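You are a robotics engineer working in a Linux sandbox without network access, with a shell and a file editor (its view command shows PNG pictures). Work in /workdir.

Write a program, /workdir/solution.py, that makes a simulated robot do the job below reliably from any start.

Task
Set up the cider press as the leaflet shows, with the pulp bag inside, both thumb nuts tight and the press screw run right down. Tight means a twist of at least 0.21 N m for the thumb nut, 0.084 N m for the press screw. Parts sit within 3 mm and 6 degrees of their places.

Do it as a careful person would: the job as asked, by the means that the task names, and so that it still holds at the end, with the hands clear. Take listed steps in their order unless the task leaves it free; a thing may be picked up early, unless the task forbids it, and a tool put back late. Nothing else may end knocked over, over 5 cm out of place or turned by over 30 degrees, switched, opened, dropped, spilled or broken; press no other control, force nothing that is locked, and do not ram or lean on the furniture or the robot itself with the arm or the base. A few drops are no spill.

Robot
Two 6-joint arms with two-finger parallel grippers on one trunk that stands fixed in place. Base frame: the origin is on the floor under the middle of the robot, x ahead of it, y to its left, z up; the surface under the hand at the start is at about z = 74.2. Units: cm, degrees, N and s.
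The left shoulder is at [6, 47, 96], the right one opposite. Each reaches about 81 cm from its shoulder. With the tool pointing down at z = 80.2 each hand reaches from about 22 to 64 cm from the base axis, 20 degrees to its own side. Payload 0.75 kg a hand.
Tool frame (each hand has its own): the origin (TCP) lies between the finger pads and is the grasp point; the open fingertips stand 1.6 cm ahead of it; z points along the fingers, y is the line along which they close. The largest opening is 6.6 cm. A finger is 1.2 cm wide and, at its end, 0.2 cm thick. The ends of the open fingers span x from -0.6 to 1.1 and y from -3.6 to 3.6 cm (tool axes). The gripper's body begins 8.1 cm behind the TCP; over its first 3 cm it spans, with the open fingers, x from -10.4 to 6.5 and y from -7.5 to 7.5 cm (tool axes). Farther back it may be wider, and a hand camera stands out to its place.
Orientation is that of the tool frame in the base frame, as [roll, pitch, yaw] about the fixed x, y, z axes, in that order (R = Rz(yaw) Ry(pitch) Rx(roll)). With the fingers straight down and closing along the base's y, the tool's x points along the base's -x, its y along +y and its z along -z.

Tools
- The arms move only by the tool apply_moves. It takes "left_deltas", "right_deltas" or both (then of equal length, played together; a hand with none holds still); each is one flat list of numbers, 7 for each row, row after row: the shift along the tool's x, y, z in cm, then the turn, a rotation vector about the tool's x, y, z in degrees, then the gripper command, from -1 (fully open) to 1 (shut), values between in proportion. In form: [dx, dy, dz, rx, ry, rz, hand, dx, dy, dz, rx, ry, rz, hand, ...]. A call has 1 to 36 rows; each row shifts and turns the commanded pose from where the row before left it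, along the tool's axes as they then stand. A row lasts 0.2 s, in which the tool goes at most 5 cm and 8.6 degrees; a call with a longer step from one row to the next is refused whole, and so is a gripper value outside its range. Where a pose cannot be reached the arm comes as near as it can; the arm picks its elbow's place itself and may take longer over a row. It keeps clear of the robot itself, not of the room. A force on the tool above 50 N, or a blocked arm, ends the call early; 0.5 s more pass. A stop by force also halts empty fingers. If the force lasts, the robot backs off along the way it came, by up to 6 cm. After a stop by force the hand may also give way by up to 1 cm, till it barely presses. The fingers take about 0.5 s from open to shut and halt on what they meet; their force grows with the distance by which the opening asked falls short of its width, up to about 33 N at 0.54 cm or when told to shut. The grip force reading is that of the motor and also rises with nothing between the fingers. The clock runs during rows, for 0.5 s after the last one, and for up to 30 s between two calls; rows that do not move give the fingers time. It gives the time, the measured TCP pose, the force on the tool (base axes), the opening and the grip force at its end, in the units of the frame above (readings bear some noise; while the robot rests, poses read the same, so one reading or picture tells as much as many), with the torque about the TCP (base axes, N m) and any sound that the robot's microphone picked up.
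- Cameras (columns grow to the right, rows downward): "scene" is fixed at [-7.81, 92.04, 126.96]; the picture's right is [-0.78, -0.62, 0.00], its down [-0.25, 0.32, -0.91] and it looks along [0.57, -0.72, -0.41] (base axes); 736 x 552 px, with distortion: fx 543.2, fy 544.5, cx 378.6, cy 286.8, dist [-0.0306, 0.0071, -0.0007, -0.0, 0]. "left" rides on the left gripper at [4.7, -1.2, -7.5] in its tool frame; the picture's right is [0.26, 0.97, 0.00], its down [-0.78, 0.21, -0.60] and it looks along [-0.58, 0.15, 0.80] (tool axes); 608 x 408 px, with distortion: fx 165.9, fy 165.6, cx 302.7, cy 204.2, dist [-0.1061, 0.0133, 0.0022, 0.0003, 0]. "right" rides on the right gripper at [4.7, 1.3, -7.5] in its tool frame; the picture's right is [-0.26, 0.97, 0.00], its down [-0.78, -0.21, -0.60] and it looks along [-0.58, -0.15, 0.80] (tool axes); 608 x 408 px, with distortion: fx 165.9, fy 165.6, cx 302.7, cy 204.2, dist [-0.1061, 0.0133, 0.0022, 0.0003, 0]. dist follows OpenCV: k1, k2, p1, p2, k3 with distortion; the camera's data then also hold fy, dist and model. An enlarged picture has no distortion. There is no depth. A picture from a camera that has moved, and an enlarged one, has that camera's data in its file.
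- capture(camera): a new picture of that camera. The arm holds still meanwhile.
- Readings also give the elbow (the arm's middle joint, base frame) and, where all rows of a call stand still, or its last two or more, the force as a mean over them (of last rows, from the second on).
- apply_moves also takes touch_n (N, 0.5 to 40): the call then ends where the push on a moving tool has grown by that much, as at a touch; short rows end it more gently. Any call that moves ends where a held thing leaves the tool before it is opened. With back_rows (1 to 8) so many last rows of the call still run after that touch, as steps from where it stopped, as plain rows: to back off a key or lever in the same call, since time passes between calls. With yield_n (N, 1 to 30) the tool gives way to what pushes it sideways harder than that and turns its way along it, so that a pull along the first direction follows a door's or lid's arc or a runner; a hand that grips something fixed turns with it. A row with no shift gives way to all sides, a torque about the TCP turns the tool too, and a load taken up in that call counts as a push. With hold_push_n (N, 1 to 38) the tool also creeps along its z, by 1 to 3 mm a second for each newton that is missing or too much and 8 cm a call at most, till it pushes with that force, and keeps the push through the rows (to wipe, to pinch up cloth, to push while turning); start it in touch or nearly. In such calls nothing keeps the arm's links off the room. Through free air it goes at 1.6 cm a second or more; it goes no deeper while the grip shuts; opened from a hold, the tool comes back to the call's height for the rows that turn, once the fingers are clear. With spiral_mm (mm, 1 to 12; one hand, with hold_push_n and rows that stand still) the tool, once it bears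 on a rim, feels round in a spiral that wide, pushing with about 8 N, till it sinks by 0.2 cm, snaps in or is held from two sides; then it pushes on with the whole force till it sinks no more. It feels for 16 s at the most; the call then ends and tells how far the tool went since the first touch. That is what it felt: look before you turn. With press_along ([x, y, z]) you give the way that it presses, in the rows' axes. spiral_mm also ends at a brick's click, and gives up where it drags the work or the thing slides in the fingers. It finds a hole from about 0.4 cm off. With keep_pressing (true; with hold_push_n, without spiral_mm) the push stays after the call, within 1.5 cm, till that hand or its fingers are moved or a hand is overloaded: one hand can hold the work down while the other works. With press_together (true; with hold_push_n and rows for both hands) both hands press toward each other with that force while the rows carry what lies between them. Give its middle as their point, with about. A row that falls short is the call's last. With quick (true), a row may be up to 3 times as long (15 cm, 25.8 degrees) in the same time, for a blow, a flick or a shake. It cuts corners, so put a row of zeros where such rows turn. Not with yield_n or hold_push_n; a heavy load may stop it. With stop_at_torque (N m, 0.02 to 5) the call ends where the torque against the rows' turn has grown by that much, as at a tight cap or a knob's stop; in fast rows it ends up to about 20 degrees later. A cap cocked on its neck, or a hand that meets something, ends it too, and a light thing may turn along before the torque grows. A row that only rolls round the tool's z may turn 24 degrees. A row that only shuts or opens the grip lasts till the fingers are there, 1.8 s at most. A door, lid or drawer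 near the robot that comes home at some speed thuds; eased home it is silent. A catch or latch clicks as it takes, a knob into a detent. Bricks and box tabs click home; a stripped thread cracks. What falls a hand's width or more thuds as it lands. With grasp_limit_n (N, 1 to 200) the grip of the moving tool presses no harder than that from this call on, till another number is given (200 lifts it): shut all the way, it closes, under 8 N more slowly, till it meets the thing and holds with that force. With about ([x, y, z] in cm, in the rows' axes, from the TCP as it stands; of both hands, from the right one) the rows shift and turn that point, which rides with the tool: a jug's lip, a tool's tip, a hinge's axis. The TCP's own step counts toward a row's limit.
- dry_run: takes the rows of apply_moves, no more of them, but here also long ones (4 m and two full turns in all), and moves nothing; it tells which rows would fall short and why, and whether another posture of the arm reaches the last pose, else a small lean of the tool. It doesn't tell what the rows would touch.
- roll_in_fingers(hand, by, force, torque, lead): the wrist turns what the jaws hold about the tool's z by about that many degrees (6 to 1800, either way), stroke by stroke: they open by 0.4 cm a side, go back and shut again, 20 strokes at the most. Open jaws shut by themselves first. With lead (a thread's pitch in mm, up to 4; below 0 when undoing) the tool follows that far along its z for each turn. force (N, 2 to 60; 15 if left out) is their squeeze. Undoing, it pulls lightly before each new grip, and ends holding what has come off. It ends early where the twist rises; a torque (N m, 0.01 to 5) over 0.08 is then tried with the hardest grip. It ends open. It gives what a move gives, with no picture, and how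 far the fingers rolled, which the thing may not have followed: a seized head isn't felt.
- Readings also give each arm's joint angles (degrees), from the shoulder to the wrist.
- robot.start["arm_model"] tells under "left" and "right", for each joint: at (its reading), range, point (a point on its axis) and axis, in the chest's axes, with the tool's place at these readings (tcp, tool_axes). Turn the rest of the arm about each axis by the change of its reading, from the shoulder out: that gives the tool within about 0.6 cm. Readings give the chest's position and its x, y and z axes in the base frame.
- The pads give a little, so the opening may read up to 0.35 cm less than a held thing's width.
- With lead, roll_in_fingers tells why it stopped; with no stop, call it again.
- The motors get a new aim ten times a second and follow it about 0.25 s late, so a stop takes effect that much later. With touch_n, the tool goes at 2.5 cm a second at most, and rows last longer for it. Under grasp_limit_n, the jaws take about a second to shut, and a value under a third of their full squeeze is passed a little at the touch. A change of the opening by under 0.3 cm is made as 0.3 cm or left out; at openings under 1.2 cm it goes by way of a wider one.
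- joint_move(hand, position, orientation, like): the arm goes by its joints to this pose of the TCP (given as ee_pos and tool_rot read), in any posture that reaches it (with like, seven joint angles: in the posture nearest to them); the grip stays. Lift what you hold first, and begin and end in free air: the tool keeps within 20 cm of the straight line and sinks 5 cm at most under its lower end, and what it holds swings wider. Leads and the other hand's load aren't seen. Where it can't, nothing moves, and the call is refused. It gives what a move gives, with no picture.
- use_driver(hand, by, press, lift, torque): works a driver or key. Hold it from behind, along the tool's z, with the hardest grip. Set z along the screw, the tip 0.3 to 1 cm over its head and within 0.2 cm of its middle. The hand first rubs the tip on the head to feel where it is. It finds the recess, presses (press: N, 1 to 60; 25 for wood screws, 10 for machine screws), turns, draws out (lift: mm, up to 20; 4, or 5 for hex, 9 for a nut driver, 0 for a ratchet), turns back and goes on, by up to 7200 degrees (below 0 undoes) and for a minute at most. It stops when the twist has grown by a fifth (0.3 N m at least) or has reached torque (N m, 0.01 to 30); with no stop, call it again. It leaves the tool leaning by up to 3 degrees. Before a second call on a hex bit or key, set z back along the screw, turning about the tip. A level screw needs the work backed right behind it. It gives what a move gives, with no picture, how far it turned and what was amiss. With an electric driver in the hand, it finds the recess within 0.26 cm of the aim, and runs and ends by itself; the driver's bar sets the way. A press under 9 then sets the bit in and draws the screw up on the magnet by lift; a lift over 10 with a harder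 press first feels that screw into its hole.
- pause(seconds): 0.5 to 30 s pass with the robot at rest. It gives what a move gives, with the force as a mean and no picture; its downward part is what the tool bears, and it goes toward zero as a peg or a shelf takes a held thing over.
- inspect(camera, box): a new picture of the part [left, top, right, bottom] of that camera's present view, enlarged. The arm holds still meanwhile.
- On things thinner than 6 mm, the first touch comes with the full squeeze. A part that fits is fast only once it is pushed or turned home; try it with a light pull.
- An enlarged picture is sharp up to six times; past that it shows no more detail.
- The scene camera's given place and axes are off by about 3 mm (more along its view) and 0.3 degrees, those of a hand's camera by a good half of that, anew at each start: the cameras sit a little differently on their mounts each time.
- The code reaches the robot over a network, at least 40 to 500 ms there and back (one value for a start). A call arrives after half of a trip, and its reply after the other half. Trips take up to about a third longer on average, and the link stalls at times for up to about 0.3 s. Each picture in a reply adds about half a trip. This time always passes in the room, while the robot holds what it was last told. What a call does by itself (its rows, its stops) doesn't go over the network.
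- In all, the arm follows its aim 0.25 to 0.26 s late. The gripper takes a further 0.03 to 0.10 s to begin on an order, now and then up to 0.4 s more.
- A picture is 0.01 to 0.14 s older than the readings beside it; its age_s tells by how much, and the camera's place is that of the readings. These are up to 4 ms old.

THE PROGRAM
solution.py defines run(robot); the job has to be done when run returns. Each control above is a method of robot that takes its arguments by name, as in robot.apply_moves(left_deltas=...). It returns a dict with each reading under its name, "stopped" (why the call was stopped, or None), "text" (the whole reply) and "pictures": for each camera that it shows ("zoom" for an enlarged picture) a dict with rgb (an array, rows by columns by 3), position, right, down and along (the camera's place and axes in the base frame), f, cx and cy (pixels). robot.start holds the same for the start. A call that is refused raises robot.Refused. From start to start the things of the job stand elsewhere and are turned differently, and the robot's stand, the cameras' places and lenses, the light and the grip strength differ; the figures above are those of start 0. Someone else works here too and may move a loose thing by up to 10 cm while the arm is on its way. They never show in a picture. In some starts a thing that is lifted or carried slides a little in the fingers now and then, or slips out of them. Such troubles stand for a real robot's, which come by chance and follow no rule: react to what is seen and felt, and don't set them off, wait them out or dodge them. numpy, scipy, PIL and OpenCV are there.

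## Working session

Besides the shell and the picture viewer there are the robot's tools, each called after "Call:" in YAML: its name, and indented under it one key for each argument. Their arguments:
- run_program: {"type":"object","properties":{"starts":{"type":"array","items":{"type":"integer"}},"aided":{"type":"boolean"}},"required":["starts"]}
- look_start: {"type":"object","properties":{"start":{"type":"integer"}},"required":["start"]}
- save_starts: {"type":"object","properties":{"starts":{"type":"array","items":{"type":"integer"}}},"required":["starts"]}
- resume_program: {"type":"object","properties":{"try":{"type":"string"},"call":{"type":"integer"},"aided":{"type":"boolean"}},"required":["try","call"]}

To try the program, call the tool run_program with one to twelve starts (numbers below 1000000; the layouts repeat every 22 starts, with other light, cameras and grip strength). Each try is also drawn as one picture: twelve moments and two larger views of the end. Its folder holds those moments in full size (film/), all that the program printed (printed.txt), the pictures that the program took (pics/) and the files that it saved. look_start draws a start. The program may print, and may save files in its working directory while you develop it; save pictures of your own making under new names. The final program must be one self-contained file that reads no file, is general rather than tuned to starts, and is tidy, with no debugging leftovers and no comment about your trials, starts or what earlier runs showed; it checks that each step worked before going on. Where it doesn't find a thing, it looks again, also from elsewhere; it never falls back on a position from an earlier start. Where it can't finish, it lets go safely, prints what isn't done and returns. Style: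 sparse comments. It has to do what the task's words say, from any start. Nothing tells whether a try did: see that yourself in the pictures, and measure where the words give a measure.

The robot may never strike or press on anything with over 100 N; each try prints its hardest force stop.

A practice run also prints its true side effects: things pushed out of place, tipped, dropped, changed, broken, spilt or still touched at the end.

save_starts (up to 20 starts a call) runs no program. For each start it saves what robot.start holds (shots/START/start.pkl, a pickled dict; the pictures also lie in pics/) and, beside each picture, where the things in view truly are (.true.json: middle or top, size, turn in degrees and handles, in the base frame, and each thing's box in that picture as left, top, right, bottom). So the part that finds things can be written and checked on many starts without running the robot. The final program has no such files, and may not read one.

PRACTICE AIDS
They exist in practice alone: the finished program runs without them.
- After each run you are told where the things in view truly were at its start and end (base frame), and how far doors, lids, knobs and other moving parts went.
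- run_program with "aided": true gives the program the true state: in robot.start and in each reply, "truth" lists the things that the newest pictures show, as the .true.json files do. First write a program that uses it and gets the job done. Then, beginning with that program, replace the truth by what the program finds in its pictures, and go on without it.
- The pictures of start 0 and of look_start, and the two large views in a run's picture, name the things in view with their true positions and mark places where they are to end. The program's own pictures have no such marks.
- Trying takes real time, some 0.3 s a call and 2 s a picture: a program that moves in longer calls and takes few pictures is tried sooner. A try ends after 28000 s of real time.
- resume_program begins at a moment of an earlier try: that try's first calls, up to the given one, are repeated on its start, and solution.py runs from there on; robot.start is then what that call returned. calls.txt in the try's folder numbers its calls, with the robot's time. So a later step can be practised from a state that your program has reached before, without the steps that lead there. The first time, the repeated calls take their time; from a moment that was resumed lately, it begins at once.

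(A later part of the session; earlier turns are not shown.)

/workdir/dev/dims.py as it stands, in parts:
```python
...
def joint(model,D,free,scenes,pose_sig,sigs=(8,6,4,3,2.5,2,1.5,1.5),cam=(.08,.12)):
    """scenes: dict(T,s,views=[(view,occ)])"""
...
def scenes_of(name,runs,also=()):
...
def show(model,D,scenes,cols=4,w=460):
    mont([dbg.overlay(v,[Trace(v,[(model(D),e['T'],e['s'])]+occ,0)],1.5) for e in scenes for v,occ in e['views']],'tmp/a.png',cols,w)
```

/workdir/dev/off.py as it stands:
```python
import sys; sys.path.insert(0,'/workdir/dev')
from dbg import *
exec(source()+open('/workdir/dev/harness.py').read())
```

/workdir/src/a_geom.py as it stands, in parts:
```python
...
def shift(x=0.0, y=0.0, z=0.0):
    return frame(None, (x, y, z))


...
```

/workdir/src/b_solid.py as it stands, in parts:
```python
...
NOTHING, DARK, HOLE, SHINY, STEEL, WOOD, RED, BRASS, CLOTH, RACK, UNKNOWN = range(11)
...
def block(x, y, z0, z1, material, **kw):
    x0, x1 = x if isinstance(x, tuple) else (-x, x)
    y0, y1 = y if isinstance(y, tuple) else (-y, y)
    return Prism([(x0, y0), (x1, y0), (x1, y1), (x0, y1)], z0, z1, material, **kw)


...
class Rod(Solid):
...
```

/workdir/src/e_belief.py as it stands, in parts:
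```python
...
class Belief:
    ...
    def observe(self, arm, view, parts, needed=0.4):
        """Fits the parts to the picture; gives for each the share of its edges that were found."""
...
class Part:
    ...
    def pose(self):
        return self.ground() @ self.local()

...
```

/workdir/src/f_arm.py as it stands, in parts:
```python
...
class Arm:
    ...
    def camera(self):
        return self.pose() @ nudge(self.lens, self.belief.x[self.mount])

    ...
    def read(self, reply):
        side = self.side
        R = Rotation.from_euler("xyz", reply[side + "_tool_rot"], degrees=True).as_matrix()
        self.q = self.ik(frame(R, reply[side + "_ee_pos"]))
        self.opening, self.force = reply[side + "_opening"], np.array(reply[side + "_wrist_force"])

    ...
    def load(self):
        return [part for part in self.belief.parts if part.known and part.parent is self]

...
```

View /workdir/tmp/a.png

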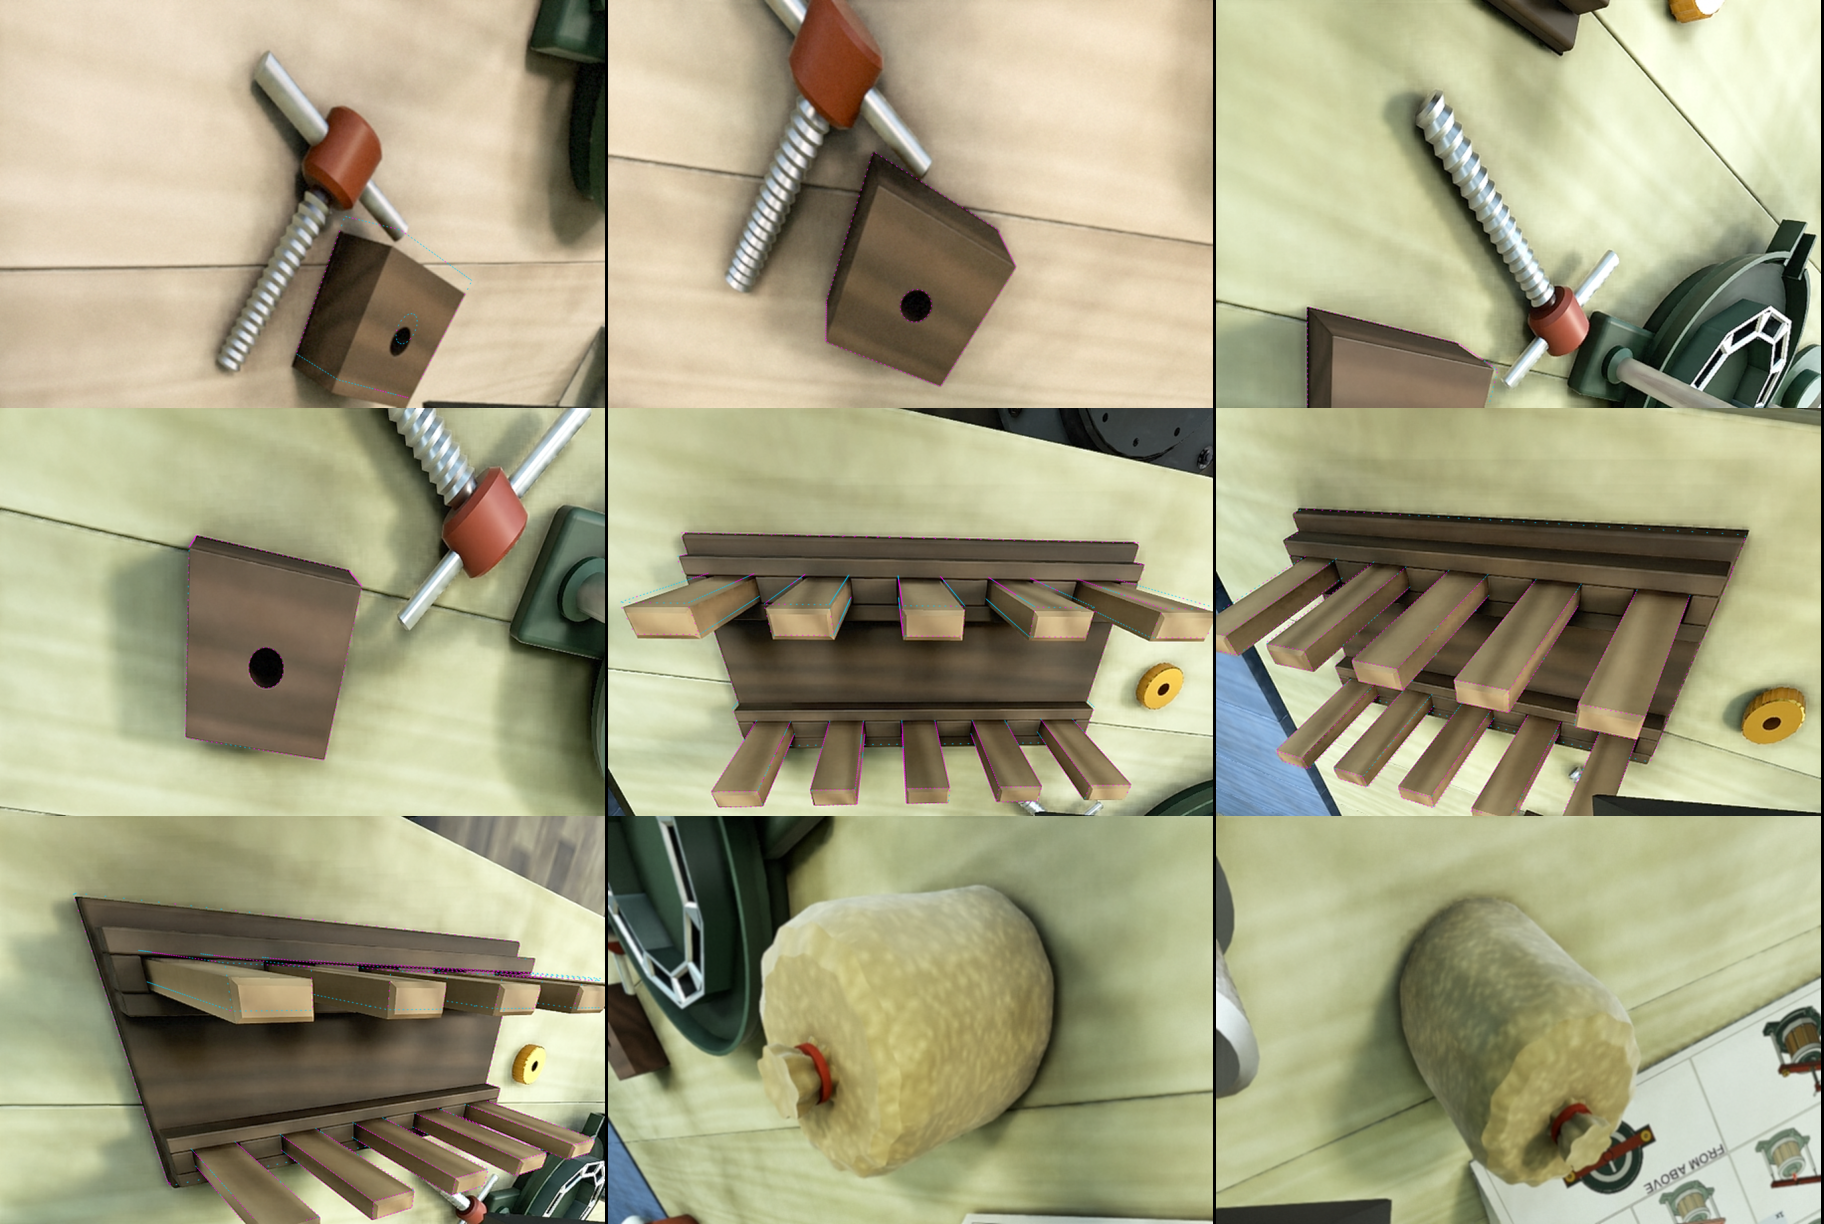

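```bash
cd /workdir; grep -E "^#8[0-9] " runs/011_start3/log.txt | cut -c1-220; grep -A22 -E "^#8[0-5] " runs/011_start3/replies.txt | grep -E "^#|right_ee|right_tool|right_joint|^time|age" | cut -c1-150; python3 - <<'E'
import glob,json
for f in sorted(glob.glob('/workdir/runs/011_start3/pics/*zoom.json'))[-12:]:
    d=json.load(open(f));print(f[-13:],d['position'],d.get('age_s'))
E
```

```text
#80 t136 mv r 14 [ 65.13 -32.6   91.85] err [ 0.12 -0.02 -1.01] dq [-16.88  74.92 -75.56   0.55 -10.35 -31.86] qerr [-0.06  1.98 -1.99  0.05  1.12  0.26] F [-6. -2. -1.] 
#82 t138 mv r 7 [ 65.77 -40.87  89.29] err [-0.13  0.1  -0.7 ] dq [-18.59   0.85   8.17  34.79  -2.62 -24.19] qerr [ 0.18  0.54  0.14 -0.37 -0.04  0.35] F [3. 0. 0.] 
#84 t142 mv r 13 [ 32.5  -38.23 101.32] err [-0.28 -0.31  0.5 ] dq [ 22.92 -74.26  78.78 -34.07 -12.58  21.48] qerr [-0.65 -2.1   1.    0.34 -0.73 -1.25] F [2. 2. 1.] 
#86 t144 mv r 9 [ 26.15 -27.01  97.51] err [-0.04 -0.11 -0.44] dq [ 49.87  15.82  -1.98 -35.37  13.13  61.43] qerr [-0.18  0.64  0.21  0.25 -0.09 -0.22] F [-0. -1. -1.] 
#88 t148 mv r 16 [ 35.36 -49.97  96.51] err [-0.09  0.13 -0.16] dq [ -94.51    3.75   -2.45   67.85   -0.2  -116.5 ] qerr [-0.09  0.11  0.42  0.43 -0.08 -0.38] F [-1.  1.  0.] 
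#80 apply_moves real 135 cpu 21 rss 250 {'right_deltas': 14}
time: 136.1
right_ee_pos: [65.75, -32.09, 92.25]
right_tool_rot: [177.5, 12.6, -164.6]
right_joint angles: [13.0, 52.1, 0.0, 34.2, 3.0, 81.3, -2.8]
#81 inspect real 136 cpu 21 rss 250 {'camera': 'right', 'box': [219, 27, 401, 150]}
#82 apply_moves real 137 cpu 21 rss 250 {'right_deltas': 7}
time: 138.2
right_ee_pos: [66.68, -40.74, 90.1]
right_tool_rot: [147.0, 18.7, -170.3]
right_joint angles: [-5.4, 53.4, 0.0, 42.5, 37.4, 78.6, -26.6]
#83 inspect real 138 cpu 21 rss 250 {'camera': 'right', 'box': [213, 27, 401, 154]}
#84 apply_moves real 140 cpu 21 rss 250 {'right_deltas': 13}
time: 141.6
right_ee_pos: [33.14, -37.48, 101.81]
right_tool_rot: [177.9, 15.7, -158.1]
right_joint angles: [16.9, -22.9, 0.0, 122.3, 3.8, 65.2, -6.4]
#85 inspect real 141 cpu 21 rss 250 {'camera': 'right', 'box': [197, 8, 407, 149]}
#86 apply_moves real 143 cpu 21 rss 250 {'right_deltas': 9}
time: 144.1
right_ee_pos: [25.98, -26.39, 97.24]
right_tool_rot: [-151.0, 14.4, -154.4]
right_joint angles: [66.6, -6.4, 0.0, 120.6, -31.3, 78.0, 54.7]
091_zoom.json [57.03, -25.44, 99.28] 0.041
094_zoom.json [52.09, -29.45, 110.38] 0.027
096_zoom.json [60.22, -27.83, 99.32] 0.023
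100_zoom.json [59.45, -32.84, 98.65] 0.034
102_zoom.json [60.55, -44.87, 95.24] 0.037
104_zoom.json [26.62, -39.03, 107.84] 0.015
107_zoom.json [18.46, -24.68, 101.85] 0.03
109_zoom.json [30.85, -54.7, 102.12] 0.027
111_zoom.json [7.33, -56.24, 101.03] 0.046
114_zoom.json [52.23, 21.07, 102.24] 0.022
116_zoom.json [57.99, 31.77, 99.67] 0.015
118_zoom.json [46.05, 10.53, 99.31] 0.019
```

```bash
cd /workdir; cat > tmp/d3.py <<'E'
exec(open('/workdir/dev/dims.py').read())
def bag(D):
    g=type('g',(),D)
    return [Rod(g.r,g.z0,g.z1,CLOTH),Rod(g.r2,g.z1,g.z2,CLOTH),Rod(g.rt,g.t0,g.t1,RED),Rod(g.rt-.15,g.t1,11.6,CLOTH,traced=False),Rod(g.ru,11.6,11.87,CLOTH)]
D=dict(r=4.25,z0=.3,z1=8.6,r2=3.9,z2=9.6,rt=.95,t0=10.1,t1=10.5,ru=1.05)
sc=scenes_of('bag',['011_start3','011_start4'])
for r,n in(('010_start2','0059'),('010_start5','0059'),('011_start6','0059'),('010_start9','0061')):
    if r[:3]=='011':
        B,arm,view,parts,a,k=load(glob.glob(f'runs/{r}/ob/{n}*.pkl')[0]);B.observe(arm,view,parts,.2);view.T=arm.camera();sc.append(dict(T=parts[0].pose(),s=B.scale,views=[(view,[])]))
D=joint(bag,D,list(D),sc,[1,1,.2,.3,.3,.01],(8,6,4,3,2.5,2,2,2,2))
show(bag,D,sc,3,608)
def rack(D):
    g=type('g',(),D)
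    return [block(g.a,g.b,0,g.h,RACK)]+[block(g.a,g.w,g.h,g.H,RACK,T=shift(y=y)) for y in(-3.84,3.84)]+[block(1.26,.48,g.z,g.z+11.55,WOOD,creases=True,T=shift(g.p*(k//2-2),g.q*(-1)**k)) for k in range(10)]
D=dict(a=13.5,b=5.9,h=1.,w=1.2,H=2.6,z=1.,p=5.4,q=3.84)
sc=scenes_of('rack',['011_start3','011_start4'])
for e in sc:e['views']=[(v,occ[-1:]) for v,occ in e['views']]
sc[0]['views'].pop(2)
D=joint(rack,D,list(D)[:-2],sc,[1,1,.3,.3,.3,10],(6,4,3,2.5,2,1.5,1.5))
E
python3 tmp/d3.py | grep -v '^#'
```

```text
good [0.65 0.46 0.79 0.86 0.86 0.84 0.92] {'r': 4.234, 'z0': 0.462, 'z1': 8.643, 'r2': 3.969, 'z2': 9.555, 'rt': 0.913, 't0': 10.249, 't1': 10.746, 'ru': 1.115}
good [0.32 0.83 0.25 0.57 0.88 0.44] {'a': 13.449, 'b': 6.021, 'h': 1.093, 'w': 1.235, 'H': 2.582, 'z': 1.02}
```

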